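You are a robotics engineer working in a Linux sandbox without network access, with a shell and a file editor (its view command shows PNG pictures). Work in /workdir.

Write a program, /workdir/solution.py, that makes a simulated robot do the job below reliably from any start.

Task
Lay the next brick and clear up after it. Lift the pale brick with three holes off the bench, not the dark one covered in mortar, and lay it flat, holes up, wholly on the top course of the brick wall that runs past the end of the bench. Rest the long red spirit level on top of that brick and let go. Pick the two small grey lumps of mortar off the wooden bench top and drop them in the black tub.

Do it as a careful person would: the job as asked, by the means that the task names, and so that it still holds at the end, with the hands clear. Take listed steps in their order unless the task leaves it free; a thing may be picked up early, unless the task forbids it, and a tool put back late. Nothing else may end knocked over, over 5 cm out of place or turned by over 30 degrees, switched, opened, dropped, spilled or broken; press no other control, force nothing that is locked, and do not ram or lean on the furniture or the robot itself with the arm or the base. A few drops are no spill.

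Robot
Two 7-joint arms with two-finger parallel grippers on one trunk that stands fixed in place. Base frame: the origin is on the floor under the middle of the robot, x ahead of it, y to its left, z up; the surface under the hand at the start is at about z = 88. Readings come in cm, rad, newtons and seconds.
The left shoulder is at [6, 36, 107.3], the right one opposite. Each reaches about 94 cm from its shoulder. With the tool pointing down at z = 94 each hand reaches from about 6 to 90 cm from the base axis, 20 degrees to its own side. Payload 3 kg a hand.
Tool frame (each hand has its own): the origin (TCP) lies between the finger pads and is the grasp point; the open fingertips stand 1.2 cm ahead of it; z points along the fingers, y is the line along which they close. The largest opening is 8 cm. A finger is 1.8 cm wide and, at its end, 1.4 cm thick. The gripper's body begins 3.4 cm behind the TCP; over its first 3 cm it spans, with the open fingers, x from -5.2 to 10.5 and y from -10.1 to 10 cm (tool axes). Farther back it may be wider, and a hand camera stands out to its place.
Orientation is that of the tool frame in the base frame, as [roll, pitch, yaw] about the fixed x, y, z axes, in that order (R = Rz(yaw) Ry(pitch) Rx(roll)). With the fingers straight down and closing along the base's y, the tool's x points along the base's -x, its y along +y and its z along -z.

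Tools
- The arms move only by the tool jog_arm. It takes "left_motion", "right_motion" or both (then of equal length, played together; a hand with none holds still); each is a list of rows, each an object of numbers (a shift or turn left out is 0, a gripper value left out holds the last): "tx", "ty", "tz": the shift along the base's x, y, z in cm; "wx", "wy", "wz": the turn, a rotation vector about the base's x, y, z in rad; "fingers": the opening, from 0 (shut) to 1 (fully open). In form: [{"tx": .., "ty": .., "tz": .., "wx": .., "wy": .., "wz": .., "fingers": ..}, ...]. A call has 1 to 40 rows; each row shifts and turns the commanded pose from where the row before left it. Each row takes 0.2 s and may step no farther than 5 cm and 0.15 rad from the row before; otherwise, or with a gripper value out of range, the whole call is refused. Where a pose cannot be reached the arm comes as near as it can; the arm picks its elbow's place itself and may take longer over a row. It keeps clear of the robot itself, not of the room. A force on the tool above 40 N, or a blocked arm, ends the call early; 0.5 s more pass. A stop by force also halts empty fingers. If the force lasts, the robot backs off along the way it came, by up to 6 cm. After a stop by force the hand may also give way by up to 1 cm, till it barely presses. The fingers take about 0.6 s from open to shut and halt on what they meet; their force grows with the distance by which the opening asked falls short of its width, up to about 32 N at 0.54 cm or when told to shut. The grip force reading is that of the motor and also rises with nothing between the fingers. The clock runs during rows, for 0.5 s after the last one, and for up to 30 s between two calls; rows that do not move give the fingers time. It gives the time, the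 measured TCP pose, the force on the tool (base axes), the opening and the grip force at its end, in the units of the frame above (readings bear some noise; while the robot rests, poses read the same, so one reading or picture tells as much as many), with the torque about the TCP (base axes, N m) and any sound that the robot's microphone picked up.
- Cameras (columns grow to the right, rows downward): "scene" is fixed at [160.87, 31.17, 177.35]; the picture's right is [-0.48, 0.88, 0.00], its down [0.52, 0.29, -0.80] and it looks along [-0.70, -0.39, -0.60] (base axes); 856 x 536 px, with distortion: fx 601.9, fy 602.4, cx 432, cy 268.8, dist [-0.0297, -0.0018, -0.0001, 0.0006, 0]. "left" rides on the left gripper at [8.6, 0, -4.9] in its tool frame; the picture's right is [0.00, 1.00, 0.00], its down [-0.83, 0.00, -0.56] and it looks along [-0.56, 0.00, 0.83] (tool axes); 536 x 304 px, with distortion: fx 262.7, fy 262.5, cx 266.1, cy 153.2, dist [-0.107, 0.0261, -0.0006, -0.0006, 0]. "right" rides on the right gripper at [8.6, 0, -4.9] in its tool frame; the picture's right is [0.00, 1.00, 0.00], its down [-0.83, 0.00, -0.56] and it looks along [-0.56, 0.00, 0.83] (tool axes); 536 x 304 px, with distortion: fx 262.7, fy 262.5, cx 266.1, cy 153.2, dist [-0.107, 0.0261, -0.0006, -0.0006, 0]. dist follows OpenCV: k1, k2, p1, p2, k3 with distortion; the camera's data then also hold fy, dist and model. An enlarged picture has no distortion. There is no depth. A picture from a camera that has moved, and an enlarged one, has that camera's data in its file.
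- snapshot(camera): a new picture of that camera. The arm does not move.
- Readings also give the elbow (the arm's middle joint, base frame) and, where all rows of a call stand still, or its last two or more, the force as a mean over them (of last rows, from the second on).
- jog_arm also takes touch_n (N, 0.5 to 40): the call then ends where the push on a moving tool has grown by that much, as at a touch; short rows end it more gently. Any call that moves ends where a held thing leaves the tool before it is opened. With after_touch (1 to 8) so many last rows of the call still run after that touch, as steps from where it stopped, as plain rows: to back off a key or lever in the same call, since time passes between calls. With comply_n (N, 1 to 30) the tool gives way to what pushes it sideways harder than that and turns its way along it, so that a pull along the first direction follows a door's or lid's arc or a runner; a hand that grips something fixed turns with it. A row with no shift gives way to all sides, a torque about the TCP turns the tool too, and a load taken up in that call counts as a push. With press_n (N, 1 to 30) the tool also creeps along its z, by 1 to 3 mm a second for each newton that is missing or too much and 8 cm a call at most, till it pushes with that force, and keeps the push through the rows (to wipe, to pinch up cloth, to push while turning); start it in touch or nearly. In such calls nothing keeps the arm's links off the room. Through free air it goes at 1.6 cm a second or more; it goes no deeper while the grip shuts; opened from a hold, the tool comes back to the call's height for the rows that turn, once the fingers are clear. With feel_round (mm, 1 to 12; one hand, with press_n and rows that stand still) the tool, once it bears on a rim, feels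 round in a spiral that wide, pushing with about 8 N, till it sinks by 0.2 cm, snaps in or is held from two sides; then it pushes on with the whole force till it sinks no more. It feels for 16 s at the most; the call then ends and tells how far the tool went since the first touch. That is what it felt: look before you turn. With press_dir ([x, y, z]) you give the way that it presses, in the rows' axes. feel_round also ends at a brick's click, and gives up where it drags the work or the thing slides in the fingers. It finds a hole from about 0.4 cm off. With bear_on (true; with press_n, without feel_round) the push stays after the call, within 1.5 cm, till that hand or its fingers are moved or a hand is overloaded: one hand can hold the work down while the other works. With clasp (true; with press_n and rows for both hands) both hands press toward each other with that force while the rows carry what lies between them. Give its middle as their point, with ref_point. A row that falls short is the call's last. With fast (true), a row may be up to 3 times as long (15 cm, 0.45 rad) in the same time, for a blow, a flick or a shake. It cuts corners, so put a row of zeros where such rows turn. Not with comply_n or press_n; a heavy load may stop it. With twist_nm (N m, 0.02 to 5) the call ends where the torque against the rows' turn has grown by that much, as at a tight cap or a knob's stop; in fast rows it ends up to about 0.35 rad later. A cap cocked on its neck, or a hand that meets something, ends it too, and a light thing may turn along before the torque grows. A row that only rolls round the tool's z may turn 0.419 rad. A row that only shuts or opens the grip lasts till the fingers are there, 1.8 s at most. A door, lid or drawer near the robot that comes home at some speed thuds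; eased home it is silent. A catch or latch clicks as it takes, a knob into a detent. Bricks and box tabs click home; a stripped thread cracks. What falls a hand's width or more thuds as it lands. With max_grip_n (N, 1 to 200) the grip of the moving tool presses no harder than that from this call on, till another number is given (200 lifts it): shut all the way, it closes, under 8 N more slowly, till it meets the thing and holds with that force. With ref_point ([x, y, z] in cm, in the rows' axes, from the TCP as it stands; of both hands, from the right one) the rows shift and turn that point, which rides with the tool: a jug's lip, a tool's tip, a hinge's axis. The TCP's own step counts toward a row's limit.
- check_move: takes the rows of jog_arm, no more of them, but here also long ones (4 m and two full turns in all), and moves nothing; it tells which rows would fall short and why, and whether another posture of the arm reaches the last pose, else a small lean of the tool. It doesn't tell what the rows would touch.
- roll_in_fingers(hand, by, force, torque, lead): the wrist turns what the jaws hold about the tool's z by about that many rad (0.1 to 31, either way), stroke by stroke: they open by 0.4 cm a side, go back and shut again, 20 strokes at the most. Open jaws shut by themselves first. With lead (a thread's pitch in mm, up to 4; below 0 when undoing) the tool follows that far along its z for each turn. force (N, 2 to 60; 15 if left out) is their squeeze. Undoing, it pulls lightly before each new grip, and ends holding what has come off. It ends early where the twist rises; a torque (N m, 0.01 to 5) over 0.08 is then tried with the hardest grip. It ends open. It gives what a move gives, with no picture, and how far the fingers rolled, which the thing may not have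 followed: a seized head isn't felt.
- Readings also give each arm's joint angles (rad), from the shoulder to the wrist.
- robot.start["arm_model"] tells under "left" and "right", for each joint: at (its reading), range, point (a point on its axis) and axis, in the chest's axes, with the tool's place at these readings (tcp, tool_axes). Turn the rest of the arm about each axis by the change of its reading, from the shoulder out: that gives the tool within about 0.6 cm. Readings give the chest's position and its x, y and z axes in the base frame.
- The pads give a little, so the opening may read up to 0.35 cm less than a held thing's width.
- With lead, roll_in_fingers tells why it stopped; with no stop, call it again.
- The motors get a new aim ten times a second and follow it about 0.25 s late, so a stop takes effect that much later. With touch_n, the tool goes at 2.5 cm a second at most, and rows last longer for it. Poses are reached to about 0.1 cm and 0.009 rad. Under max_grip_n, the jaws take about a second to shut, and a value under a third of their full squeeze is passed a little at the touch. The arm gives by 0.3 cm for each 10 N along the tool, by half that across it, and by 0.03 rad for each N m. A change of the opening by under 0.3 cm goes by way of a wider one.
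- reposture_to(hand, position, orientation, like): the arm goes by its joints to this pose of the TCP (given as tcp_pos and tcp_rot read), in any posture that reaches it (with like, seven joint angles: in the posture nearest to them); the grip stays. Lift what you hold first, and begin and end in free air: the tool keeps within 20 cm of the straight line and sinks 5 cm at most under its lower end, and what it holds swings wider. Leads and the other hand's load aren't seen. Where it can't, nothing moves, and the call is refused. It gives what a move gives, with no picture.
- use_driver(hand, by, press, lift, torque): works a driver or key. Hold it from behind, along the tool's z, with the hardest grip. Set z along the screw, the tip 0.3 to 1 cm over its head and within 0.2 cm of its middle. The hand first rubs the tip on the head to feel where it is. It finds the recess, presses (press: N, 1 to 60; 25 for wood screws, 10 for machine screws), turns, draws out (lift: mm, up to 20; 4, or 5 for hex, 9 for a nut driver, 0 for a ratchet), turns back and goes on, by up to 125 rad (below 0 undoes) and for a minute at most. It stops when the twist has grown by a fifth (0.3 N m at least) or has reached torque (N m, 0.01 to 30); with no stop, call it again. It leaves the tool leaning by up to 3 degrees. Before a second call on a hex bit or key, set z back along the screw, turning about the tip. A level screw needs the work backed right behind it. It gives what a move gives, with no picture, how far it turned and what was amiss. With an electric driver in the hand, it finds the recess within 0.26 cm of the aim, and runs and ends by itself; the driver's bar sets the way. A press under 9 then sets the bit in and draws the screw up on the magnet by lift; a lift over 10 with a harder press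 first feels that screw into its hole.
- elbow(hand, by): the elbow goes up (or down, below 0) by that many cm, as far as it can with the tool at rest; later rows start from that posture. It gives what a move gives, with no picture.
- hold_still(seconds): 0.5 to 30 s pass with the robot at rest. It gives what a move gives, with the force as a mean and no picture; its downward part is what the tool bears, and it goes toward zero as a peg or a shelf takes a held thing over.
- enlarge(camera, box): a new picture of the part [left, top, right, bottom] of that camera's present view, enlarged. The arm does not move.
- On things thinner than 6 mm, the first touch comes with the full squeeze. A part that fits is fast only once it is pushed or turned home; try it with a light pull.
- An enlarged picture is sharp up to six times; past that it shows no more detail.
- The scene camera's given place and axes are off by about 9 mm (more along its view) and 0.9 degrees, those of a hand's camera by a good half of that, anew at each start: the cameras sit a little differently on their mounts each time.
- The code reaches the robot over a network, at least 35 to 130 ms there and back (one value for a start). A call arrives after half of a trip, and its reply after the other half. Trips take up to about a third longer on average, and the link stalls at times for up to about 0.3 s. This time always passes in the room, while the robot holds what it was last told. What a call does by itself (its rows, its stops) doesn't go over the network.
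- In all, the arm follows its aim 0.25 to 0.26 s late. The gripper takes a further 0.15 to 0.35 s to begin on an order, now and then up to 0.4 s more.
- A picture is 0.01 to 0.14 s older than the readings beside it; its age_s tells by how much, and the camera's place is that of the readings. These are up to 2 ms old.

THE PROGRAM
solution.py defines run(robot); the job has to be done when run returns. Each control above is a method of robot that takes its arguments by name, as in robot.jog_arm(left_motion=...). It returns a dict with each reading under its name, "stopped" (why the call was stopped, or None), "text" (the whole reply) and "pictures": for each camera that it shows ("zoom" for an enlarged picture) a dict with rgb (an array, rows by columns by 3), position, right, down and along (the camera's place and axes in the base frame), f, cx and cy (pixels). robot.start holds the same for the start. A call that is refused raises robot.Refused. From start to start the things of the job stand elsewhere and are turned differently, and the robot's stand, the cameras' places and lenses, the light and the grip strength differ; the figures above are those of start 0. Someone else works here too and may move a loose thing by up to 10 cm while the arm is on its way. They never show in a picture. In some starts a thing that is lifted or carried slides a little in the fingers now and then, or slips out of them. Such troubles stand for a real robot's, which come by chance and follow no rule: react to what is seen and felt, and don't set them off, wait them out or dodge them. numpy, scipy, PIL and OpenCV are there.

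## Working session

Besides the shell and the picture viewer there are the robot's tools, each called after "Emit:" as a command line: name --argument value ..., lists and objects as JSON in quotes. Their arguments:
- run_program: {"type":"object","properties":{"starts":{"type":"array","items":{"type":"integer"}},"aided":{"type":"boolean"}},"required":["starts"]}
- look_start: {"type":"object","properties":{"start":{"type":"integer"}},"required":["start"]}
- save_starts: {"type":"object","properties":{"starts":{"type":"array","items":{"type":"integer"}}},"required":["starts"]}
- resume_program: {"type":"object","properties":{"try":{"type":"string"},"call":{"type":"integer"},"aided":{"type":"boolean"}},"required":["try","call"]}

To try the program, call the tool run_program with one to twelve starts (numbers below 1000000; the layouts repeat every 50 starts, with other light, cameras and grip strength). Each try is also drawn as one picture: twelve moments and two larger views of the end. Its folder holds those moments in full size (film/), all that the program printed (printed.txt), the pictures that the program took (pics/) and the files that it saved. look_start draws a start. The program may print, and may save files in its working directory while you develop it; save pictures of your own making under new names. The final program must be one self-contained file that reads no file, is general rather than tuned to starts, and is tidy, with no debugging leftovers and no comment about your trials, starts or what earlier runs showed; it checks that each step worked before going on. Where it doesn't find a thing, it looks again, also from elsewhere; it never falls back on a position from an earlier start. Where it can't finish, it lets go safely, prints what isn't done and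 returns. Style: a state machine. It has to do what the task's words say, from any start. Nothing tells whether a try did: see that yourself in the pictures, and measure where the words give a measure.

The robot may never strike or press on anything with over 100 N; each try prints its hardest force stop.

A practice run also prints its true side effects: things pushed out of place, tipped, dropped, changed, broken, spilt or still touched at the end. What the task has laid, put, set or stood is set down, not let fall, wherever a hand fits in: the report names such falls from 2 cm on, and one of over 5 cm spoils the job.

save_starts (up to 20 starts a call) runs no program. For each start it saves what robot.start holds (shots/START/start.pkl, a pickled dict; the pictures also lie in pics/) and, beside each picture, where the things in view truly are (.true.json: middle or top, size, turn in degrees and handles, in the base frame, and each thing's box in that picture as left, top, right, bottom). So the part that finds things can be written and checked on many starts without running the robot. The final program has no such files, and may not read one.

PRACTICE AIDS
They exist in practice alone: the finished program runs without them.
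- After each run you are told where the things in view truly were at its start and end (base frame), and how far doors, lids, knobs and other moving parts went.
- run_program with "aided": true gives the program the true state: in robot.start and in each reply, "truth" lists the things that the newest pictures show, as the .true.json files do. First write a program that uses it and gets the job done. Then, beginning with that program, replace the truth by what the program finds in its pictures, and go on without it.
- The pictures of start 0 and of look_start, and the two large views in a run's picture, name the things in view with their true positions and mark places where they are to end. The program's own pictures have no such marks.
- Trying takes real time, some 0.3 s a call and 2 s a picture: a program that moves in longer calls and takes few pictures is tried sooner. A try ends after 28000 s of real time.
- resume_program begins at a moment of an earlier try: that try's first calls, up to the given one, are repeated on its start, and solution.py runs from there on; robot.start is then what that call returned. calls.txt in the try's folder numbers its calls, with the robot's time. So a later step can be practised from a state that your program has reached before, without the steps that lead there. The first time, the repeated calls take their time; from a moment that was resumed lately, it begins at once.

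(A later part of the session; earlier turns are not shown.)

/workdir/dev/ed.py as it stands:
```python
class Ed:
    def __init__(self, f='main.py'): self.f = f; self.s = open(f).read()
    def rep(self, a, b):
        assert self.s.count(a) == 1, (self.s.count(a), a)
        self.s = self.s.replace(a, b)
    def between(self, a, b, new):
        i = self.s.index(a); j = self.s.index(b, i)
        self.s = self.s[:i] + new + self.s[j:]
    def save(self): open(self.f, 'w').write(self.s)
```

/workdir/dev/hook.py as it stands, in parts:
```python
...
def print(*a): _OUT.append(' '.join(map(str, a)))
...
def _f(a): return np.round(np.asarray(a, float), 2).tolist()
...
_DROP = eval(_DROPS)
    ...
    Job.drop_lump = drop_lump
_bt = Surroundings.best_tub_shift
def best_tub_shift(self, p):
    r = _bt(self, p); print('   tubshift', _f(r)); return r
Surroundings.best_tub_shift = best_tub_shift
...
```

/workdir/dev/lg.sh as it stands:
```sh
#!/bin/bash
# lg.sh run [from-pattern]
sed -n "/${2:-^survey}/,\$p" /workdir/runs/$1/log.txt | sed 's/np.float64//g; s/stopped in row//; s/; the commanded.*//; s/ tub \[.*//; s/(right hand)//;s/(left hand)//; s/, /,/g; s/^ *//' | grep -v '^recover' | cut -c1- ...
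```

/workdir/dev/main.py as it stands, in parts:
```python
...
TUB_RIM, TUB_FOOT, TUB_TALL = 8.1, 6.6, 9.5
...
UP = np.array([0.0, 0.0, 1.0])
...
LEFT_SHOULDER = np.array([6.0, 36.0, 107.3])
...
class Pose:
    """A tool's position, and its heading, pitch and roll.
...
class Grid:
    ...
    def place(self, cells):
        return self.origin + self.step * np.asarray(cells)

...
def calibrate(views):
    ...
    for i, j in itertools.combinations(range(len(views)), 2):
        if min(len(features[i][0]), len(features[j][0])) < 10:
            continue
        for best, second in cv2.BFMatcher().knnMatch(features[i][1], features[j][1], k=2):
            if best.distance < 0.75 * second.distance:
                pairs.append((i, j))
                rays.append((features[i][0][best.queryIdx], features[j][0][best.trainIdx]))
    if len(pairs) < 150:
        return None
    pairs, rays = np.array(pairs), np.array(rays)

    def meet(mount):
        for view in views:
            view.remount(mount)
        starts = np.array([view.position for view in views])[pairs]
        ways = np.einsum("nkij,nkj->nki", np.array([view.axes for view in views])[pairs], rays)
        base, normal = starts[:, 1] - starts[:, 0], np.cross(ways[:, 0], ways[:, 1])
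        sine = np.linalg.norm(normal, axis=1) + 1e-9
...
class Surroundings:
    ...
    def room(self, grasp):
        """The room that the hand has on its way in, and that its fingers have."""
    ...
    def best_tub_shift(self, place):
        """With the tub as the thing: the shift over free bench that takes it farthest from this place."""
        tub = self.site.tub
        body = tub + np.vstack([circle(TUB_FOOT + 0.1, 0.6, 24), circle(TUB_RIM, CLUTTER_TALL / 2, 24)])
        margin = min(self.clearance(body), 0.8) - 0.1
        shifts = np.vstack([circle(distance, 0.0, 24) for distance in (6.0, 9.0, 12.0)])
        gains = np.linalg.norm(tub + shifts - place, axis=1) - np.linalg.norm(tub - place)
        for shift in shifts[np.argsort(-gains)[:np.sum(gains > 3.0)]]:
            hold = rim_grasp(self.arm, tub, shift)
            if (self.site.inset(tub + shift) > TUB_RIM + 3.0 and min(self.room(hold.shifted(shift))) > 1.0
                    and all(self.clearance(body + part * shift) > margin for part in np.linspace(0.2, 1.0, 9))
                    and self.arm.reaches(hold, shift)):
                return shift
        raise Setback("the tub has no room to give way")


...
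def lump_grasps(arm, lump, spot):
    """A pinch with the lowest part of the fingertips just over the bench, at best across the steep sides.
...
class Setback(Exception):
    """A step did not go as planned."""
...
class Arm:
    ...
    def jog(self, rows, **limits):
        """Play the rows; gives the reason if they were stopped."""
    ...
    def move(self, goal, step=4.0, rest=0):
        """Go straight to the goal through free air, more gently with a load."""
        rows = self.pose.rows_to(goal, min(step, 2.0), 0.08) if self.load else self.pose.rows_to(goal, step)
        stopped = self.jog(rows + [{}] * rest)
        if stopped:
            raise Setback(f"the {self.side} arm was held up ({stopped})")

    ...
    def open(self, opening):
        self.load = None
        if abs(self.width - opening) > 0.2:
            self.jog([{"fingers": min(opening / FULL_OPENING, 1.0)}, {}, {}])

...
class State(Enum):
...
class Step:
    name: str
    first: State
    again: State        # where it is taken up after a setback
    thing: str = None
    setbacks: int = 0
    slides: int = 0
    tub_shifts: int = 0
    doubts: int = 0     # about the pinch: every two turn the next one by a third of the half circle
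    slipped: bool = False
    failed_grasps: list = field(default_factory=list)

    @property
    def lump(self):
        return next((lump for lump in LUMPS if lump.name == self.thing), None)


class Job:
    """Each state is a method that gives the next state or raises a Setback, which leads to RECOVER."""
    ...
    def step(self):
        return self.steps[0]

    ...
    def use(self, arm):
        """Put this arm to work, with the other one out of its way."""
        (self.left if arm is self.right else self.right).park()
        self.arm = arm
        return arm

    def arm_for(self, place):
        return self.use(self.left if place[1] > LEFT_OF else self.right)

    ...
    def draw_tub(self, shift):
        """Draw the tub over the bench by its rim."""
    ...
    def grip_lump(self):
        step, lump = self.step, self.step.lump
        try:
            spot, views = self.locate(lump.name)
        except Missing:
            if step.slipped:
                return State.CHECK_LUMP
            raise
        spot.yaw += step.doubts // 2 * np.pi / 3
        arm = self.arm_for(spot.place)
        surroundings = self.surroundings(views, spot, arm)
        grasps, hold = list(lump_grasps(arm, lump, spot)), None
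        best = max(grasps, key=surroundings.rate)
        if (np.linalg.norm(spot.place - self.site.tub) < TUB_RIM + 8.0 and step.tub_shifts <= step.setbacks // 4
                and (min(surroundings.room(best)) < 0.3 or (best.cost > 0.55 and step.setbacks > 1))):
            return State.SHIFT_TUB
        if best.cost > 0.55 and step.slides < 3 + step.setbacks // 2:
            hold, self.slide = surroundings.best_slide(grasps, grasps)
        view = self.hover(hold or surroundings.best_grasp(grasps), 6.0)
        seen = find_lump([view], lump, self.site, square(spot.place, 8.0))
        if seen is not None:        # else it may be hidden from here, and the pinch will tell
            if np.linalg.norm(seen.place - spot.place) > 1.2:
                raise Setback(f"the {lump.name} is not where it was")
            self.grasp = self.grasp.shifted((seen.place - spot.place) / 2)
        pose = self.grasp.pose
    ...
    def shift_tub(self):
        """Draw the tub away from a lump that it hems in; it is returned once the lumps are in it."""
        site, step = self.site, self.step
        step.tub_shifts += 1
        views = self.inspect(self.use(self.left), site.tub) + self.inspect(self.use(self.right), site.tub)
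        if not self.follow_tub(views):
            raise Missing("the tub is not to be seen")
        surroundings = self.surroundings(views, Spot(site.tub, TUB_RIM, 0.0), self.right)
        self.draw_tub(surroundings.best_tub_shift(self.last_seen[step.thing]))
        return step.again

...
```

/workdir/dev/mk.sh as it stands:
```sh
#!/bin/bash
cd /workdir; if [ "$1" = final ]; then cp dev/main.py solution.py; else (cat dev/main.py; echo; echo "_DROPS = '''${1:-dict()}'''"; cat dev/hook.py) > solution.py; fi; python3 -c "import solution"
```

Emit:
run_program --starts '[344,342,335,306,310,321,347,339]' --aided true

```text
start 344: the program ran to its end; ended at 794 s after 472 calls; force stops 0; side effects: none; picture: runs/049_start344/film.png
truly, at the start (base frame, cm): chipped brick middle [51.3, -20.8, 90.8], turned 12.0 degrees; brick wall top course top [80.0, -40.6, 97.4], turned -90.0 degrees; spirit level middle [38.0, -7.3, 90.6], turned -90.0 degrees; dry mortar lump middle [40.0, 30.8, 88.8], turned 122.0 degrees; mortar tub middle [55.0, -4.3, 92.8], turned -90.0 degrees; damp mortar lump middle [26.0, 13.0, 88.6], turned 0.0 degrees; belt stop button middle [55.4, 12.8, 94.3], slid to -0.0 (shut 0.0, open 0.4); belt start button middle [55.4, 19.4, 94.3], slid to -0.0 (shut 0.0, open 0.4); belt speed switch middle [61.7, 12.8, 94.4], turned to -35.0 degrees (shut -35.0, open 35.0); belt direction switch middle [61.7, 19.4, 94.4], turned to -35.0 degrees (shut -35.0, open 35.0); feed power switch middle [69.6, 12.8, 94.4], turned to 90.0 degrees (shut 0.0, open 90.0); emergency stop middle [69.6, 19.4, 96.1], slid to 0.0 (shut 0.0, open 0.7); sponge middle [69.0, -2.8, 89.6]; buttered brick middle [83.5, -6.8, 92.2], turned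 -88.0 degrees
truly, at the end (base frame, cm): chipped brick middle [70.2, -40.7, 100.2], turned 180.0 degrees; brick wall top course top [80.0, -40.6, 97.4], turned -90.0 degrees; spirit level middle [70.3, -40.3, 105.6], turned 180.0 degrees; dry mortar lump middle [54.4, -5.5, 89.2], turned 52.0 degrees; mortar tub middle [55.0, -4.3, 92.8], turned -90.0 degrees; damp mortar lump middle [58.4, -4.8, 88.7], turned -109.0 degrees; belt start button middle [55.4, 19.4, 94.3], slid to -0.0 (shut 0.0, open 0.4); kitchen scale tare button middle [59.8, 56.5, 89.9], slid to -0.0 (shut 0.0, open 0.2); belt direction switch middle [61.7, 19.4, 94.4], turned to -35.0 degrees (shut -35.0, open 35.0)
truly, parts that move: belt stop button slides from 0 (shut) to 4 (open) mm: -0 at the start, -0 to -0 on the way, -0 at the end; belt start button slides from 0 (shut) to 4 (open) mm: -0 at the start, -0 to -0 on the way, -0 at the end; belt speed switch turns from -35 (shut) to 35 (open) degrees: -35 at the start, -35 to -35 on the way, -35 at the end; belt direction switch turns from -35 (shut) to 35 (open) degrees: -35 at the start, -35 to -35 on the way, -35 at the end; feed power switch turns from 0 (shut) to 90 (open) degrees: 90 at the start, 90 to 90 on the way, 90 at the end; emergency stop slides from 0 (shut) to 7 (open) mm: 0 at the start, 0 to 0 on the way, 0 at the end; kitchen scale tare button slides from 0 (shut) to 2 (open) mm: -0 at the start, -0 to -0 on the way, -0 at the end
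GRIP_BRICK: the brick is not where it was; DROP_LUMP: the load slipped out of the fingers; GRIP_LUMP: the right arm was held up (stopped in row 4 (righ; RECOVER: the right arm was held up (stopped in row 2 (right ; RECOVER: the right arm was held up (stopped in row 2 (right ; RECOVER: the right arm was held up (stopped in row 3 (right ; RECOVER: the right arm was held up (stopped in row 2 (right ; SHIFT_TUB: the tub has no room to give way; SHIFT_TUB: the tub has no room to give way; SHIFT_TUB: the tub has no room to give way; GRIP_LUMP: the load slipped out of the fingers

start 342: the program ran to its end; ended at 379 s after 222 calls; force stops 0; side effects: none; picture: runs/049_start342/film.png
truly, at the start (base frame, cm): chipped brick middle [63.6, -25.4, 90.8], turned 105.0 degrees; brick wall top course top [85.0, -45.6, 97.4], turned -90.0 degrees; spirit level middle [45.2, -1.0, 90.6], turned 91.0 degrees; dry mortar lump middle [32.9, 8.2, 88.8], turned -170.0 degrees; mortar tub middle [63.5, -5.0, 92.8], turned -90.0 degrees; damp mortar lump middle [39.7, -22.9, 88.6], turned -163.0 degrees; belt stop button middle [60.4, 7.8, 94.3], slid to -0.0 (shut 0.0, open 0.4); belt start button middle [60.4, 14.4, 94.3], slid to -0.0 (shut 0.0, open 0.4); belt speed switch middle [66.7, 7.8, 94.4], turned to -35.0 degrees (shut -35.0, open 35.0); belt direction switch middle [66.7, 14.4, 94.4], turned to -35.0 degrees (shut -35.0, open 35.0); emergency stop middle [74.6, 14.4, 96.1], slid to 0.0 (shut 0.0, open 0.7); feed power switch middle [74.6, 7.8, 94.4], turned to 90.0 degrees (shut 0.0, open 90.0)
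truly, at the end (base frame, cm): chipped brick middle [70.0, -45.5, 100.2], turned 0.0 degrees; brick wall top course top [85.0, -45.6, 97.4], turned -90.0 degrees; spirit level middle [70.2, -45.2, 105.6], turned 0.0 degrees; dry mortar lump middle [61.7, -5.0, 89.2], turned -123.0 degrees; mortar tub middle [63.5, -5.0, 92.8], turned -90.0 degrees; damp mortar lump middle [67.4, -5.2, 89.0], turned 164.0 degrees
truly, parts that move: belt stop button slides from 0 (shut) to 4 (open) mm: -0 at the start, -0 to -0 on the way, -0 at the end; belt start button slides from 0 (shut) to 4 (open) mm: -0 at the start, -0 to -0 on the way, -0 at the end; belt speed switch turns from -35 (shut) to 35 (open) degrees: -35 at the start, -35 to -35 on the way, -35 at the end; belt direction switch turns from -35 (shut) to 35 (open) degrees: -35 at the start, -35 to -35 on the way, -35 at the end; emergency stop slides from 0 (shut) to 7 (open) mm: 0 at the start, 0 to 0 on the way, 0 at the end; feed power switch turns from 0 (shut) to 90 (open) degrees: 90 at the start, 90 to 90 on the way, 90 at the end; kitchen scale tare button slides from 0 (shut) to 2 (open) mm: -0 at the start, -0 to -0 on the way, -0 at the end
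GRIP_BRICK: the brick is not where it was

start 335: the program ran to its end; ended at 369 s after 213 calls; force stops 0; side effects: none; picture: runs/049_start335/film.png
truly, at the start (base frame, cm): chipped brick middle [60.5, -18.4, 90.8], turned -27.0 degrees; brick wall top course top [80.0, -40.6, 97.4], turned -90.0 degrees; spirit level middle [32.5, -3.0, 90.6], turned -90.0 degrees; dry mortar lump middle [37.6, 11.9, 88.8], turned 19.0 degrees; mortar tub middle [49.5, 0.0, 92.8], turned -90.0 degrees; damp mortar lump middle [28.0, -20.2, 88.6], turned -49.0 degrees; belt speed switch middle [61.7, 12.8, 94.4], turned to -35.0 degrees (shut -35.0, open 35.0); belt stop button middle [55.4, 12.8, 94.3], slid to -0.0 (shut 0.0, open 0.4); feed power switch middle [69.6, 12.8, 94.4], turned to 90.0 degrees (shut 0.0, open 90.0); emergency stop middle [69.6, 19.4, 96.1], slid to 0.0 (shut 0.0, open 0.7); belt direction switch middle [61.7, 19.4, 94.4], turned to -35.0 degrees (shut -35.0, open 35.0); belt start button middle [55.4, 19.4, 94.3], slid to -0.0 (shut 0.0, open 0.4); sponge middle [63.5, 1.5, 89.6]; buttered brick middle [78.0, -2.5, 92.2], turned -88.0 degrees
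truly, at the end (base frame, cm): chipped brick middle [70.0, -40.5, 100.2], turned -180.0 degrees; brick wall top course top [80.0, -40.6, 97.4], turned -90.0 degrees; spirit level middle [70.0, -40.1, 105.6], turned 180.0 degrees; dry mortar lump middle [48.0, 0.6, 89.2], turned 82.0 degrees; mortar tub middle [49.5, 0.0, 92.8], turned -90.0 degrees; damp mortar lump middle [51.5, 0.1, 89.0], turned -39.0 degrees; belt start button middle [55.4, 19.4, 94.3], slid to -0.0 (shut 0.0, open 0.4); kitchen scale tare button middle [59.8, 56.5, 89.9], slid to -0.0 (shut 0.0, open 0.2); belt direction switch middle [61.7, 19.4, 94.4], turned to -35.0 degrees (shut -35.0, open 35.0)
truly, parts that move: belt speed switch turns from -35 (shut) to 35 (open) degrees: -35 at the start, -35 to -35 on the way, -35 at the end; belt stop button slides from 0 (shut) to 4 (open) mm: -0 at the start, -0 to -0 on the way, -0 at the end; feed power switch turns from 0 (shut) to 90 (open) degrees: 90 at the start, 90 to 90 on the way, 90 at the end; emergency stop slides from 0 (shut) to 7 (open) mm: 0 at the start, 0 to 0 on the way, 0 at the end; belt direction switch turns from -35 (shut) to 35 (open) degrees: -35 at the start, -35 to -35 on the way, -35 at the end; belt start button slides from 0 (shut) to 4 (open) mm: -0 at the start, -0 to -0 on the way, -0 at the end; kitchen scale tare button slides from 0 (shut) to 2 (open) mm: -0 at the start, -0 to -0 on the way, -0 at the end

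start 306: the program ran to its end; ended at 378 s after 208 calls; force stops 0; side effects: none; picture: runs/049_start306/film.png
truly, at the start (base frame, cm): chipped brick middle [62.8, -22.2, 90.8], turned 44.0 degrees; brick wall top course top [80.0, -40.6, 97.4], turned -90.0 degrees; spirit level middle [33.9, 4.9, 90.6], turned -89.0 degrees; dry mortar lump middle [28.2, 6.1, 88.8], turned 153.0 degrees; mortar tub middle [49.9, -0.9, 92.8], turned 1.0 degrees; damp mortar lump middle [27.7, 18.2, 88.6], turned -73.0 degrees; belt stop button middle [55.4, 12.8, 94.3], slid to -0.0 (shut 0.0, open 0.4); belt start button middle [55.4, 19.4, 94.3], slid to -0.0 (shut 0.0, open 0.4); belt speed switch middle [61.7, 12.8, 94.4], turned to -35.0 degrees (shut -35.0, open 35.0); belt direction switch middle [61.7, 19.4, 94.4], turned to -35.0 degrees (shut -35.0, open 35.0); emergency stop middle [69.6, 19.4, 96.1], slid to 0.0 (shut 0.0, open 0.7); feed power switch middle [69.6, 12.8, 94.4], turned to 90.0 degrees (shut 0.0, open 90.0); sponge middle [69.0, -1.9, 89.6]
truly, at the end (base frame, cm): chipped brick middle [70.1, -40.6, 100.2], turned 0.0 degrees; brick wall top course top [80.0, -40.6, 97.4], turned -90.0 degrees; spirit level middle [69.8, -40.2, 105.6], turned 180.0 degrees; dry mortar lump middle [48.0, -1.1, 89.2], turned -120.0 degrees; mortar tub middle [49.9, -0.9, 92.8], turned 1.0 degrees; damp mortar lump middle [52.1, -0.7, 89.0], turned -97.0 degrees; belt start button middle [55.4, 19.4, 94.3], slid to -0.0 (shut 0.0, open 0.4); belt direction switch middle [61.7, 19.4, 94.4], turned to -35.0 degrees (shut -35.0, open 35.0)
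truly, parts that move: belt stop button slides from 0 (shut) to 4 (open) mm: -0 at the start, -0 to -0 on the way, -0 at the end; belt start button slides from 0 (shut) to 4 (open) mm: -0 at the start, -0 to -0 on the way, -0 at the end; belt speed switch turns from -35 (shut) to 35 (open) degrees: -35 at the start, -35 to -35 on the way, -35 at the end; belt direction switch turns from -35 (shut) to 35 (open) degrees: -35 at the start, -35 to -35 on the way, -35 at the end; emergency stop slides from 0 (shut) to 7 (open) mm: 0 at the start, 0 to 0 on the way, 0 at the end; feed power switch turns from 0 (shut) to 90 (open) degrees: 90 at the start, 90 to 90 on the way, 90 at the end; kitchen scale tare button slides from 0 (shut) to 2 (open) mm: -0 at the start, -0 to -0 on the way, -0 at the end

start 310: the program ran to its end; ended at 1024 s after 616 calls; force stops 0; side effects: none; picture: runs/049_start310/film.png
truly, at the start (base frame, cm): chipped brick middle [60.7, -21.6, 90.8], turned 96.0 degrees; brick wall top course top [85.0, -40.6, 97.4], turned -90.0 degrees; spirit level middle [40.6, -2.3, 90.6], turned 99.0 degrees; dry mortar lump middle [49.5, 30.2, 88.8], turned -160.0 degrees; mortar tub middle [54.5, 0.0, 92.8], turned -90.0 degrees; damp mortar lump middle [31.9, -15.7, 88.6], turned 98.0 degrees; belt stop button middle [60.4, 12.8, 94.3], slid to -0.0 (shut 0.0, open 0.4); belt start button middle [60.4, 19.4, 94.3], slid to -0.0 (shut 0.0, open 0.4); belt speed switch middle [66.7, 12.8, 94.4], turned to -35.0 degrees (shut -35.0, open 35.0); belt direction switch middle [66.7, 19.4, 94.4], turned to -35.0 degrees (shut -35.0, open 35.0); emergency stop middle [74.6, 19.4, 96.1], slid to 0.0 (shut 0.0, open 0.7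); feed power switch middle [74.6, 12.8, 94.4], turned to 90.0 degrees (shut 0.0, open 90.0); sponge middle [68.5, 1.5, 89.6]
truly, at the end (base frame, cm): chipped brick middle [70.0, -40.4, 100.2], turned 180.0 degrees; brick wall top course top [85.0, -40.6, 97.4], turned -90.0 degrees; spirit level middle [69.7, -40.0, 105.6], turned -1.0 degrees; dry mortar lump middle [57.9, 4.0, 89.3], turned 1.0 degrees; mortar tub middle [54.2, 0.6, 92.8], turned -82.0 degrees; damp mortar lump middle [56.0, 0.2, 88.7], turned 5.0 degrees; belt start button middle [60.4, 19.4, 94.3], slid to -0.0 (shut 0.0, open 0.4)
truly, parts that move: belt stop button slides from 0 (shut) to 4 (open) mm: -0 at the start, -0 to -0 on the way, -0 at the end; belt start button slides from 0 (shut) to 4 (open) mm: -0 at the start, -0 to -0 on the way, -0 at the end; belt speed switch turns from -35 (shut) to 35 (open) degrees: -35 at the start, -35 to -35 on the way, -35 at the end; belt direction switch turns from -35 (shut) to 35 (open) degrees: -35 at the start, -35 to -35 on the way, -35 at the end; emergency stop slides from 0 (shut) to 7 (open) mm: 0 at the start, 0 to 0 on the way, 0 at the end; feed power switch turns from 0 (shut) to 90 (open) degrees: 90 at the start, 90 to 90 on the way, 90 at the end; kitchen scale tare button slides from 0 (shut) to 2 (open) mm: -0 at the start, -0 to -0 on the way, -0 at the end
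GRIP_BRICK: the brick is not where it was; REST_LEVEL: the load slipped out of the fingers; GRIP_LUMP: the load slipped out of the fingers; DROP_LUMP: the load slipped out of the fingers; DROP_LUMP: the load slipped out of the fingers; SHIFT_TUB: the tub has no room to give way; SHIFT_TUB: the tub has no room to give way; DROP_LUMP: the load slipped out of the fingers; GRIP_LUMP: the fingers ride up the sides of the dark lump; DROP_LUMP: the load slipped out of the fingers; DROP_LUMP: the load slipped out of the fingers; DROP_LUMP: the load slipped out of the fingers; DROP_LUMP: the load slipped out of the fingers; CHECK_TUB: the tub stands out of its place

start 321: the program ran to its end; ended at 376 s after 205 calls; force stops 0; side effects: none; picture: runs/049_start321/film.png
truly, at the start (base frame, cm): chipped brick middle [67.5, -22.2, 90.8], turned -4.0 degrees; brick wall top course top [85.0, -40.6, 97.4], turned -90.0 degrees; spirit level middle [43.0, -7.2, 90.6], turned -90.0 degrees; dry mortar lump middle [37.7, -10.1, 88.8], turned -125.0 degrees; mortar tub middle [57.6, -2.4, 92.8], turned 148.0 degrees; damp mortar lump middle [38.0, -22.0, 88.6], turned 64.0 degrees; belt stop button middle [60.4, 12.8, 94.3], slid to -0.0 (shut 0.0, open 0.4); belt start button middle [60.4, 19.4, 94.3], slid to -0.0 (shut 0.0, open 0.4); belt speed switch middle [66.7, 12.8, 94.4], turned to -35.0 degrees (shut -35.0, open 35.0); belt direction switch middle [66.7, 19.4, 94.4], turned to -35.0 degrees (shut -35.0, open 35.0); feed power switch middle [74.6, 12.8, 94.4], turned to 90.0 degrees (shut 0.0, open 90.0); emergency stop middle [74.6, 19.4, 96.1], slid to 0.0 (shut 0.0, open 0.7)
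truly, at the end (base frame, cm): chipped brick middle [70.0, -40.5, 100.2], turned -180.0 degrees; brick wall top course top [85.0, -40.6, 97.4], turned -90.0 degrees; spirit level middle [70.1, -40.2, 105.6], turned 180.0 degrees; dry mortar lump middle [55.9, -2.2, 89.2], turned -47.0 degrees; mortar tub middle [57.6, -2.4, 92.8], turned 148.0 degrees; damp mortar lump middle [60.2, -2.8, 89.0], turned 163.0 degrees; belt start button middle [60.4, 19.4, 94.3], slid to -0.0 (shut 0.0, open 0.4)
truly, parts that move: belt stop button slides from 0 (shut) to 4 (open) mm: -0 at the start, -0 to -0 on the way, -0 at the end; belt start button slides from 0 (shut) to 4 (open) mm: -0 at the start, -0 to -0 on the way, -0 at the end; belt speed switch turns from -35 (shut) to 35 (open) degrees: -35 at the start, -35 to -35 on the way, -35 at the end; belt direction switch turns from -35 (shut) to 35 (open) degrees: -35 at the start, -35 to -35 on the way, -35 at the end; feed power switch turns from 0 (shut) to 90 (open) degrees: 90 at the start, 90 to 90 on the way, 90 at the end; emergency stop slides from 0 (shut) to 7 (open) mm: 0 at the start, 0 to 0 on the way, 0 at the end

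start 347: the program ran to its end; ended at 358 s after 202 calls; force stops 0; side effects: none; picture: runs/049_start347/film.png
truly, at the start (base frame, cm): chipped brick middle [70.8, -26.3, 90.8], turned 1.0 degrees; brick wall top course top [90.0, -40.6, 97.4], turned -90.0 degrees; spirit level middle [51.3, -3.0, 90.6], turned -90.0 degrees; dry mortar lump middle [53.0, 34.1, 88.8], turned -156.0 degrees; mortar tub middle [67.3, -1.8, 92.8], turned -169.0 degrees; damp mortar lump middle [40.3, -15.9, 88.6], turned -141.0 degrees; belt stop button middle [65.4, 12.8, 94.3], slid to -0.0 (shut 0.0, open 0.4); belt start button middle [65.4, 19.4, 94.3], slid to -0.0 (shut 0.0, open 0.4); belt speed switch middle [71.7, 12.8, 94.4], turned to -35.0 degrees (shut -35.0, open 35.0); belt direction switch middle [71.7, 19.4, 94.4], turned to -35.0 degrees (shut -35.0, open 35.0); emergency stop middle [79.6, 19.4, 96.1], slid to 0.0 (shut 0.0, open 0.7); feed power switch middle [79.6, 12.8, 94.4], turned to 90.0 degrees (shut 0.0, open 90.0); sponge middle [82.3, 1.5, 89.6]
truly, at the end (base frame, cm): chipped brick middle [70.1, -40.6, 100.2], turned 0.0 degrees; brick wall top course top [90.0, -40.6, 97.4], turned -90.0 degrees; spirit level middle [70.1, -40.3, 105.6], turned -180.0 degrees; dry mortar lump middle [64.8, -1.6, 89.2], turned -109.0 degrees; mortar tub middle [67.3, -1.8, 92.8], turned -169.0 degrees; damp mortar lump middle [71.9, -2.7, 89.0], turned 109.0 degrees
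truly, parts that move: belt stop button slides from 0 (shut) to 4 (open) mm: -0 at the start, -0 to -0 on the way, -0 at the end; belt start button slides from 0 (shut) to 4 (open) mm: -0 at the start, -0 to -0 on the way, -0 at the end; belt speed switch turns from -35 (shut) to 35 (open) degrees: -35 at the start, -35 to -35 on the way, -35 at the end; belt direction switch turns from -35 (shut) to 35 (open) degrees: -35 at the start, -35 to -35 on the way, -35 at the end; emergency stop slides from 0 (shut) to 7 (open) mm: 0 at the start, 0 to 0 on the way, 0 at the end; feed power switch turns from 0 (shut) to 90 (open) degrees: 90 at the start, 90 to 90 on the way, 90 at the end; kitchen scale tare button slides from 0 (shut) to 2 (open) mm: -0 at the start, -0 to -0 on the way, -0 at the end

start 339: the program ran to its end; ended at 362 s after 205 calls; force stops 1, the hardest at 40 N; side effects: none; picture: runs/049_start339/film.png
truly, at the start (base frame, cm): chipped brick middle [48.9, -22.1, 90.8], turned 157.0 degrees; brick wall top course top [80.0, -40.6, 97.4], turned -90.0 degrees; spirit level middle [32.7, -3.0, 90.6], turned -90.0 degrees; dry mortar lump middle [42.6, 13.7, 88.8], turned 43.0 degrees; mortar tub middle [49.7, 0.0, 92.8], turned -90.0 degrees; damp mortar lump middle [28.5, 5.2, 88.6], turned 171.0 degrees; belt stop button middle [55.4, 12.8, 94.3], slid to -0.0 (shut 0.0, open 0.4); belt speed switch middle [61.7, 12.8, 94.4], turned to -35.0 degrees (shut -35.0, open 35.0); belt start button middle [55.4, 19.4, 94.3], slid to -0.0 (shut 0.0, open 0.4); belt direction switch middle [61.7, 19.4, 94.4], turned to -35.0 degrees (shut -35.0, open 35.0); emergency stop middle [69.6, 19.4, 96.1], slid to 0.0 (shut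 0.0, open 0.7); feed power switch middle [69.6, 12.8, 94.4], turned to 90.0 degrees (shut 0.0, open 90.0); sponge middle [63.7, 1.5, 89.6]; buttered brick middle [78.2, -2.5, 92.2], turned -88.0 degrees
truly, at the end (base frame, cm): chipped brick middle [70.0, -40.4, 100.2], turned 0.0 degrees; brick wall top course top [80.0, -40.6, 97.4], turned -90.0 degrees; spirit level middle [69.9, -40.0, 105.6], turned 180.0 degrees; dry mortar lump middle [48.0, 0.2, 89.2], turned 31.0 degrees; mortar tub middle [49.7, 0.0, 92.8], turned -90.0 degrees; damp mortar lump middle [52.1, 0.2, 89.0], turned -88.0 degrees; belt start button middle [55.4, 19.4, 94.3], slid to -0.0 (shut 0.0, open 0.4); belt direction switch middle [61.7, 19.4, 94.4], turned to -35.0 degrees (shut -35.0, open 35.0)
truly, parts that move: belt stop button slides from 0 (shut) to 4 (open) mm: -0 at the start, -0 to -0 on the way, -0 at the end; belt speed switch turns from -35 (shut) to 35 (open) degrees: -35 at the start, -35 to -35 on the way, -35 at the end; belt start button slides from 0 (shut) to 4 (open) mm: -0 at the start, -0 to -0 on the way, -0 at the end; belt direction switch turns from -35 (shut) to 35 (open) degrees: -35 at the start, -35 to -35 on the way, -35 at the end; emergency stop slides from 0 (shut) to 7 (open) mm: 0 at the start, 0 to 0 on the way, 0 at the end; feed power switch turns from 0 (shut) to 90 (open) degrees: 90 at the start, 90 to 90 on the way, 90 at the end; kitchen scale tare button slides from 0 (shut) to 2 (open) mm: -0 at the start, -0 to -0 on the way, -0 at the end
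```

```bash
cd /workdir && python3 dev/t23.py 49; grep -h closed runs/049_start344/log.txt | tail -4
```

```text
049_start310 dark rel 84 h [0.17, 0.0] w 2.66 2.0 at [13, 17, 13] flew [1, -5]
049_start310 dark rel 51 h [0.86, 0.0] w 2.64 1.66 at [0, 0, 13] flew [0, 0]
049_start310 dark rel 69 h [-2.02, 0.0] w 2.55 1.57 at [1, 2, 13] flew [0, -1]
049_start310 dark rel 18 h [0.12, 0.0] w 2.73 2.59 at [0, 0, 13] flew [-4, 2]
049_start310 pale rel 78 h [-1.43, 0.0] w 4.0 2.89 at [0, 0, 13] flew [0, -1]
049_start310 pale rel 82 h [1.63, 0.0] w 3.97 2.98 at [-1, -5, 13] flew [0, 5]
049_start310 pale rel 100 h [-1.64, 0.0] w 3.79 3.39 at [10, -28, 13] flew None
049_start344 dark rel 77 h [-1.8, 0.0] w 2.53 1.34 at [14, -17, 13] flew [9, -7]
Counter({('dark', False): 8, ('pale', False): 7, ('dark', True): 5, ('pale', True): 3})
   closed [45.07, -21.77, 89.23] w 2.57 F [-0.7, 0.2, 0.6] gf 5.8
   closed [45.07, -21.77, 89.23] w 2.58 F [0.7, 0.9, -0.3] gf 3.8
   closed [39.68, 30.66, 89.26] w 3.93 F [-0.1, 0.9, 0.2] gf 6.8
   closed [39.68, 30.66, 89.26] w 4.0 F [0.2, -0.5, 0.3] gf 3.6
```

```bash
cd /workdir && sed -n '/located dark/,$p' runs/049_start344/log.txt | grep -v 'hover\|closed\|TOUCH' | cut -c1-230 | head -42; echo ==; dev/lg.sh 049_start310 "located dark" | grep -v 'TOUCH\|^hover\|^closed\|^grip_lump ok' | cut -c1-100
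```

```text
   located dark lump [25.95, 13.08, 87.79] err [-0.05, 0.08] tub [54.82, -4.24] [-0.18, 0.06]
   grasp left [25.95, 13.08, 89.14] [-1.8, 0.0, 0.0] room [7.13, 17.74] cost 0.05 rel 77
grip_lump ok 307 ('F', [-0.3, -1.4, -0.6], 'T', [-0.01, 0.01, 0.01], 'w', 2.53)
   stop [39.48, -4.2, 100.77] F [0.4, 0.3, -0.4] w 1.34 stopped in row 14 (left hand): the held thing left the tool
DROP_LUMP: the load slipped out of the fingers
recover ok 319 
   located dark lump [48.62, -11.5, 87.79] err [-0.18, 0.5] tub [54.78, -4.23] [-0.22, 0.07]
   unreached [48.79, -11.38, 89.43] [3.74, 0.7, 0.0]
   slide [-6.01, -2.49, 0.0]
   grasp right [48.79, -11.38, 89.43] [3.74, 0.7, 0.0] room [0.33, 0.51] cost 2.86 rel 116
grip_lump ok 363 ('F', [0.1, 0.5, 0.7], 'T', [0.03, -0.01, 0.04], 'w', 2.57)
slide_free ok 370 
   stop [43.08, -13.38, 100.44] F [-0.1, -0.4, 0.1] w 4.75 stopped in row 4 (right hand): the arm was blocked (forearm on something outside)
GRIP_LUMP: the right arm was held up (stopped in row 4 (right hand): the arm was blocked (forearm on something outside); the commanded pose is now the measured one)
   stop [43.12, -13.22, 101.8] F [-0.4, 0.0, 0.0] w 4.75 stopped in row 2 (right hand): the arm was blocked (forearm on something outside)
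RECOVER: the right arm was held up (stopped in row 2 (right hand): the arm was blocked (forearm on something outside); the commanded pose is now the measured one)
   stop [43.24, -13.3, 101.95] F [-0.2, -0.4, -0.1] w 4.75 stopped in row 2 (right hand): the arm was blocked (forearm on something outside)
RECOVER: the right arm was held up (stopped in row 2 (right hand): the arm was blocked (forearm on something outside); the commanded pose is now the measured one)
   stop [43.27, -13.17, 104.55] F [0.5, -0.1, 0.0] w 4.75 stopped in row 3 (right hand): the arm was blocked (forearm on something outside)
RECOVER: the right arm was held up (stopped in row 3 (right hand): the arm was blocked (forearm on something outside); the commanded pose is now the measured one)
   stop [43.3, -13.16, 105.74] F [-0.2, -0.8, 0.2] w 4.75 stopped in row 2 (right hand): the arm was blocked (forearm on something outside)
RECOVER: the right arm was held up (stopped in row 2 (right hand): the arm was blocked (forearm on something outside); the commanded pose is now the measured one)
recover ok 386 
   located dark lump [45.05, -13.13, 87.79] err [-0.05, 0.17] tub [55.02, -4.24] [0.02, 0.06]
grip_lump ok 468 ('F', [0.5, -0.5, -0.1], 'T', [0.0, 0.02, -0.01], 'w', 4.75)
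SHIFT_TUB: the tub has no room to give way
recover ok 500 
   located dark lump [45.06, -13.13, 87.79] err [-0.04, 0.17] tub [55.05, -4.23] [0.05, 0.07]
grip_lump ok 510 ('F', [0.1, 0.2, 0.1], 'T', [-0.01, 0.0, 0.0], 'w', 4.75)
SHIFT_TUB: the tub has no room to give way
recover ok 544 
   located dark lump [45.02, -13.11, 87.79] err [-0.08, 0.19] tub [55.04, -4.22] [0.04, 0.08]
grip_lump ok 553 ('F', [-1.0, -0.5, -0.6], 'T', [-0.01, -0.03, -0.01], 'w', 4.75)
SHIFT_TUB: the tub has no room to give way
recover ok 586 
   located dark lump [45.04, -13.14, 87.79] err [-0.06, 0.16] tub [55.02, -4.25] [0.02, 0.05]
   slide [-0.0, -9.0, 0.0]
   grasp right [45.77, -13.05, 89.37] [0.12, -0.35, 0.0] room [0.85, 2.71] cost 2.07 rel 90
grip_lump ok 621 ('F', [-0.3, 0.0, -0.8], 'T', [0.01, 0.0, -0.05], 'w', 2.6)
slide_free ok 630 
   located dark lump [45.01, -22.12, 87.79] err [-0.09, 0.08] tub [55.03, -4.18] [0.03, 0.12]
   grasp right [45.01, -22.12, 89.14] [1.61, 0.0, 0.0] room [3.11, 5.67] cost 0.06 rel 178
==
located dark lump [31.85,-15.68,88.03] err [-0.05,0.02]
grasp right [31.85,-15.68,89.38] [-0.05,0.0,0.0] room [7.13,15.25] cost 0.04 rel 79
stop [31.61,-15.69,92.46] F [-0.5,0.6,0.0] w 1.16  4 : the held thing left the tool
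GRIP_LUMP: the load slipped out of the fingers
located dark lump [31.86,-15.88,88.03] err [-0.04,0.02]
grasp right [31.86,-15.88,89.38] [0.17,0.0,0.0] room [7.13,14.7] cost 0.1 rel 84
stop [44.54,0.9,100.99] F [0.7,-0.2,-0.8] w 2.0  11 : the held thing left the tool
DROP_LUMP: the load slipped out of the fingers
located dark lump [45.9,-4.27,88.03] err [0.0,-0.07]
grasp left [45.9,-4.27,89.38] [0.86,0.0,0.0] room [1.0,3.68] cost 0.36 rel 51
stop [45.81,-4.42,101.11] F [0.0,0.2,-0.3] w 1.66  5 : the held thing left the tool
DROP_LUMP: the load slipped out of the fingers
located dark lump [45.83,-4.0,88.03] err [0.03,-0.0]
SHIFT_TUB: the tub has no room to give way
located dark lump [45.75,-4.03,88.03] err [-0.05,-0.03]
SHIFT_TUB: the tub has no room to give way
located dark lump [45.8,-4.04,88.03] err [0.0,-0.04]
slide [-3.7,-1.53,0.0]
grasp left [46.37,-3.38,89.47] [0.86,-0.1,0.0] room [0.86,3.45] cost 0.76 rel 54
slide_free ok 577 
located dark lump [42.02,-5.51,88.03] err [0.02,-0.01]
grasp left [42.02,-5.51,89.38] [-2.02,0.0,0.0] room [2.2,6.38] cost 0.13 rel 69
stop [42.91,-3.06,101.03] F [0.9,-0.4,0.5] w 1.57  8 : the held thing left the tool
DROP_LUMP: the load slipped out of the fingers
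located dark lump [42.9,-4.5,88.03] err [0.0,0.0]
grasp left [42.9,-4.5,89.38] [-0.4,0.0,0.0] room [1.83,5.41] cost 0.17 rel 155
GRIP_LUMP: the fingers ride up the sides of the dark lump
located dark lump [42.9,-4.31,88.03] err [0.0,-0.01]
grasp left [42.9,-4.31,89.38] [0.12,0.0,0.0] room [3.65,7.68] cost 0.05 rel 18
stop [42.79,-4.29,101.02] F [-0.2,-0.2,0.0] w 2.59  5 : the held thing left the tool
DROP_LUMP: the load slipped out of the fingers
located dark lump [38.39,-2.66,88.03] err [-0.01,-0.06]
grasp left [38.39,-2.66,89.38] [-0.93,0.0,0.0] room [2.69,8.21] cost 0.0 rel 132
drop_lump ok 748 
check_lump ok 750 
located pale lump [49.43,30.21,88.03] err [-0.07,0.01]
grasp left [49.43,30.21,89.38] [-1.43,0.0,0.0] room [2.06,5.19] cost 0.06 rel 78
stop [49.44,30.31,100.98] F [0.1,0.4,0.7] w 2.89  5 : the held thing left the tool
DROP_LUMP: the load slipped out of the fingers
located pale lump [48.94,29.38,88.03] err [-0.16,-0.02]
grasp left [48.94,29.38,89.38] [1.63,0.0,0.0] room [2.53,5.01] cost 0.09 rel 82
stop [48.05,23.96,101.08] F [0.7,-0.3,-0.4] w 2.98  7 : the held thing left the tool
DROP_LUMP: the load slipped out of the fingers
located pale lump [48.13,29.08,88.03] err [-0.07,-0.12]
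grasp left [48.13,29.08,89.38] [-1.64,0.0,0.0] room [2.33,5.49] cost 0.14 rel 100
stop [57.88,1.02,100.65] F [0.3,0.1,0.2] w 3.39  4 : the held thing left the tool
DROP_LUMP: the load slipped out of the fingers
short right [71.83,-25.62,119.0] [0.0,0.3,0.0] 1.2 0.0 
check_lump ok 971 
CHECK_TUB: the tub stands out of its place
grasp left [51.87,-0.5,96.73] [-1.36,0.0,0.0] room [2.6,-2.0] cost 0.0 rel None
return_tub ok 1005 
tub moved [54.49,0.1,88.03] [54.18,0.68,88.03] home [54.46,0.05,88.03] 1
check_tub ok 1007 
check_level ok 1020 ([69.8,-39.99,103.08],[69.7,-40.0,105.6])
finish ok 1024 
elbow [-38.85,'grip_level',[37.45,-2.84,110.95],[0.61,-0.49,0.26,2.58,-0.31,0.68,-0.65]] cpu 133
```

```bash
cd /workdir/runs/049_start344 && ls film; tail -1 log.txt; python3 -c "
from PIL import Image
import glob
fs=sorted(glob.glob('film/*'))[6:9]
im=Image.new('RGB',(520*3,400))
for i,f in enumerate(fs): im.paste(Image.open(f).convert('RGB').crop((200,0,720,400)),(520*i,0))
im.save('/workdir/dev/m0.png')"
```

```text
00_0s.png
01_22s.png
02_51s.png
03_123s.png
04_156s.png
05_195s.png
06_244s.png
07_304s.png
08_383s.png
09_528s.png
10_655s.png
11_794s.png
elbow [-43.28, 'recover', [43.12, -13.22, 101.8], [0.89, -0.44, -0.42, 2.81, -0.42, 0.31, -2.92]] cpu 107
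```

View /workdir/dev/m0.png

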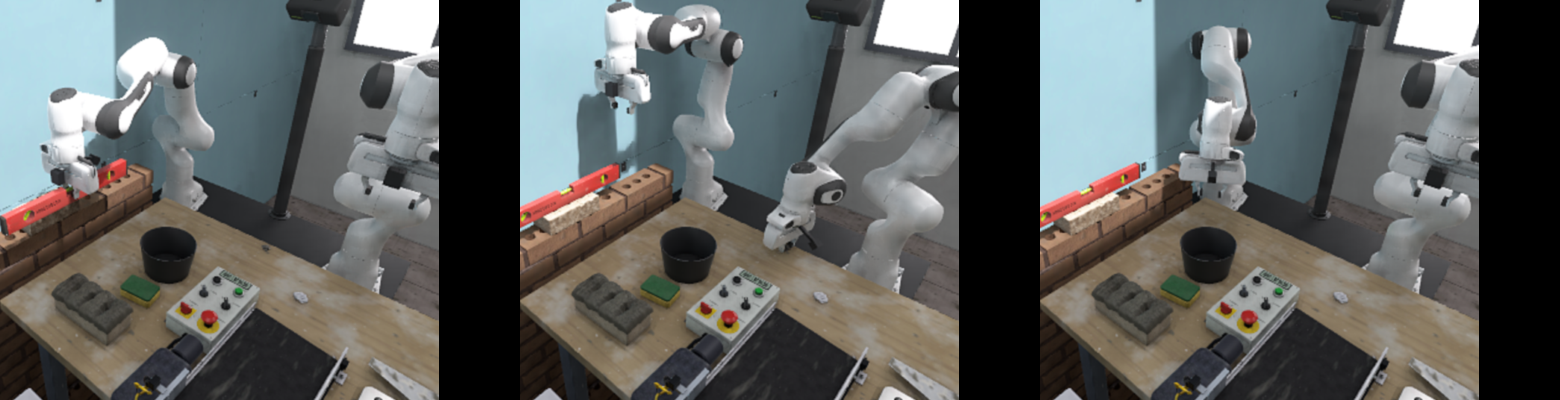

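```bash
cd /workdir/dev && python3 - <<'E'
from ed import Ed
e=Ed()
e.rep('''        """With the tub as the thing: the shift over free bench that takes it farthest from this place."""''',
'''        """With the tub as the thing: the shift over free bench that takes it farthest from this place, or None."""''')
e.rep('''        raise Setback("the tub has no room to give way")
''','''        return None
''')
e.rep('''    tub_shifts: int = 0
''','''    tub_due: int = 0    # the count of setbacks from which the tub may be shifted
''')
e.rep('''        arm = self.arm_for(spot.place)
        surroundings = self.surroundings(views, spot, arm)
        grasps, hold = list(lump_grasps(arm, lump, spot)), None
        best = max(grasps, key=surroundings.rate)
        if (np.linalg.norm(spot.place - self.site.tub) < TUB_RIM + 8.0 and step.tub_shifts <= step.setbacks // 4
                and (min(surroundings.room(best)) < 0.3 or (best.cost > 0.55 and step.setbacks > 1))):
            return State.SHIFT_TUB
''','''        by_tub = np.linalg.norm(spot.place - self.site.tub) < TUB_RIM + 8.0
        if by_tub and np.linalg.norm(spot.place - LEFT_SHOULDER) < 75.0:
            arm = self.use(self.left)       # its elbow has the room for a leaning hand
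        else:
            arm = self.arm_for(spot.place)
        surroundings = self.surroundings(views, spot, arm)
        grasps, hold = list(lump_grasps(arm, lump, spot)), None
        best = max(grasps, key=surroundings.rate)
        hemmed_in = min(surroundings.room(best)) < 0.3 or (best.cost > 1.0 and step.setbacks > 2)
        if by_tub and hemmed_in and step.setbacks >= step.tub_due:
            return State.SHIFT_TUB
''')
e.rep("        step.tub_shifts += 1\n","        step.tub_due = step.setbacks + 3\n")
e.rep('''        self.draw_tub(surroundings.best_tub_shift(self.last_seen[step.thing]))
''','''        shift = surroundings.best_tub_shift(self.last_seen[step.thing])
        if shift is not None:
            self.draw_tub(shift)
''')
e.save()
h=Ed('hook.py')
h.rep("print('   tubshift', _f(r))","print('   tubshift', r is not None and _f(r))")
h.rep('''_bt = Surroundings''','''if _DROP.get('cycle'):
    _dl2 = Job.drop_lump
    def drop_lump(self):
        arm = self.arm; p = arm.pose
        for sq in _DROP['cycle']:
            arm.jog([{'fingers': 0.}, {}, {}], max_grip_n=sq); ws = []
            try:
                for k in range(3):
                    arm.move(Pose(p.position + 9 * UP, p.angles)); arm.move(Pose(p.position + (6, 0, 9), p.angles + (.4, 0, 0))); arm.move(p); ws.append((arm.width, arm.gf))
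            finally: print('   cycle', self.step.thing, sq, ws)
        return _dl2(self)
    Job.drop_lump = drop_lump
_bt = Surroundings''')
h.save()
E
awk 'length>120' main.py; ./mk.sh "dict(cycle=[2,3])"
```

```text
(no output)
```

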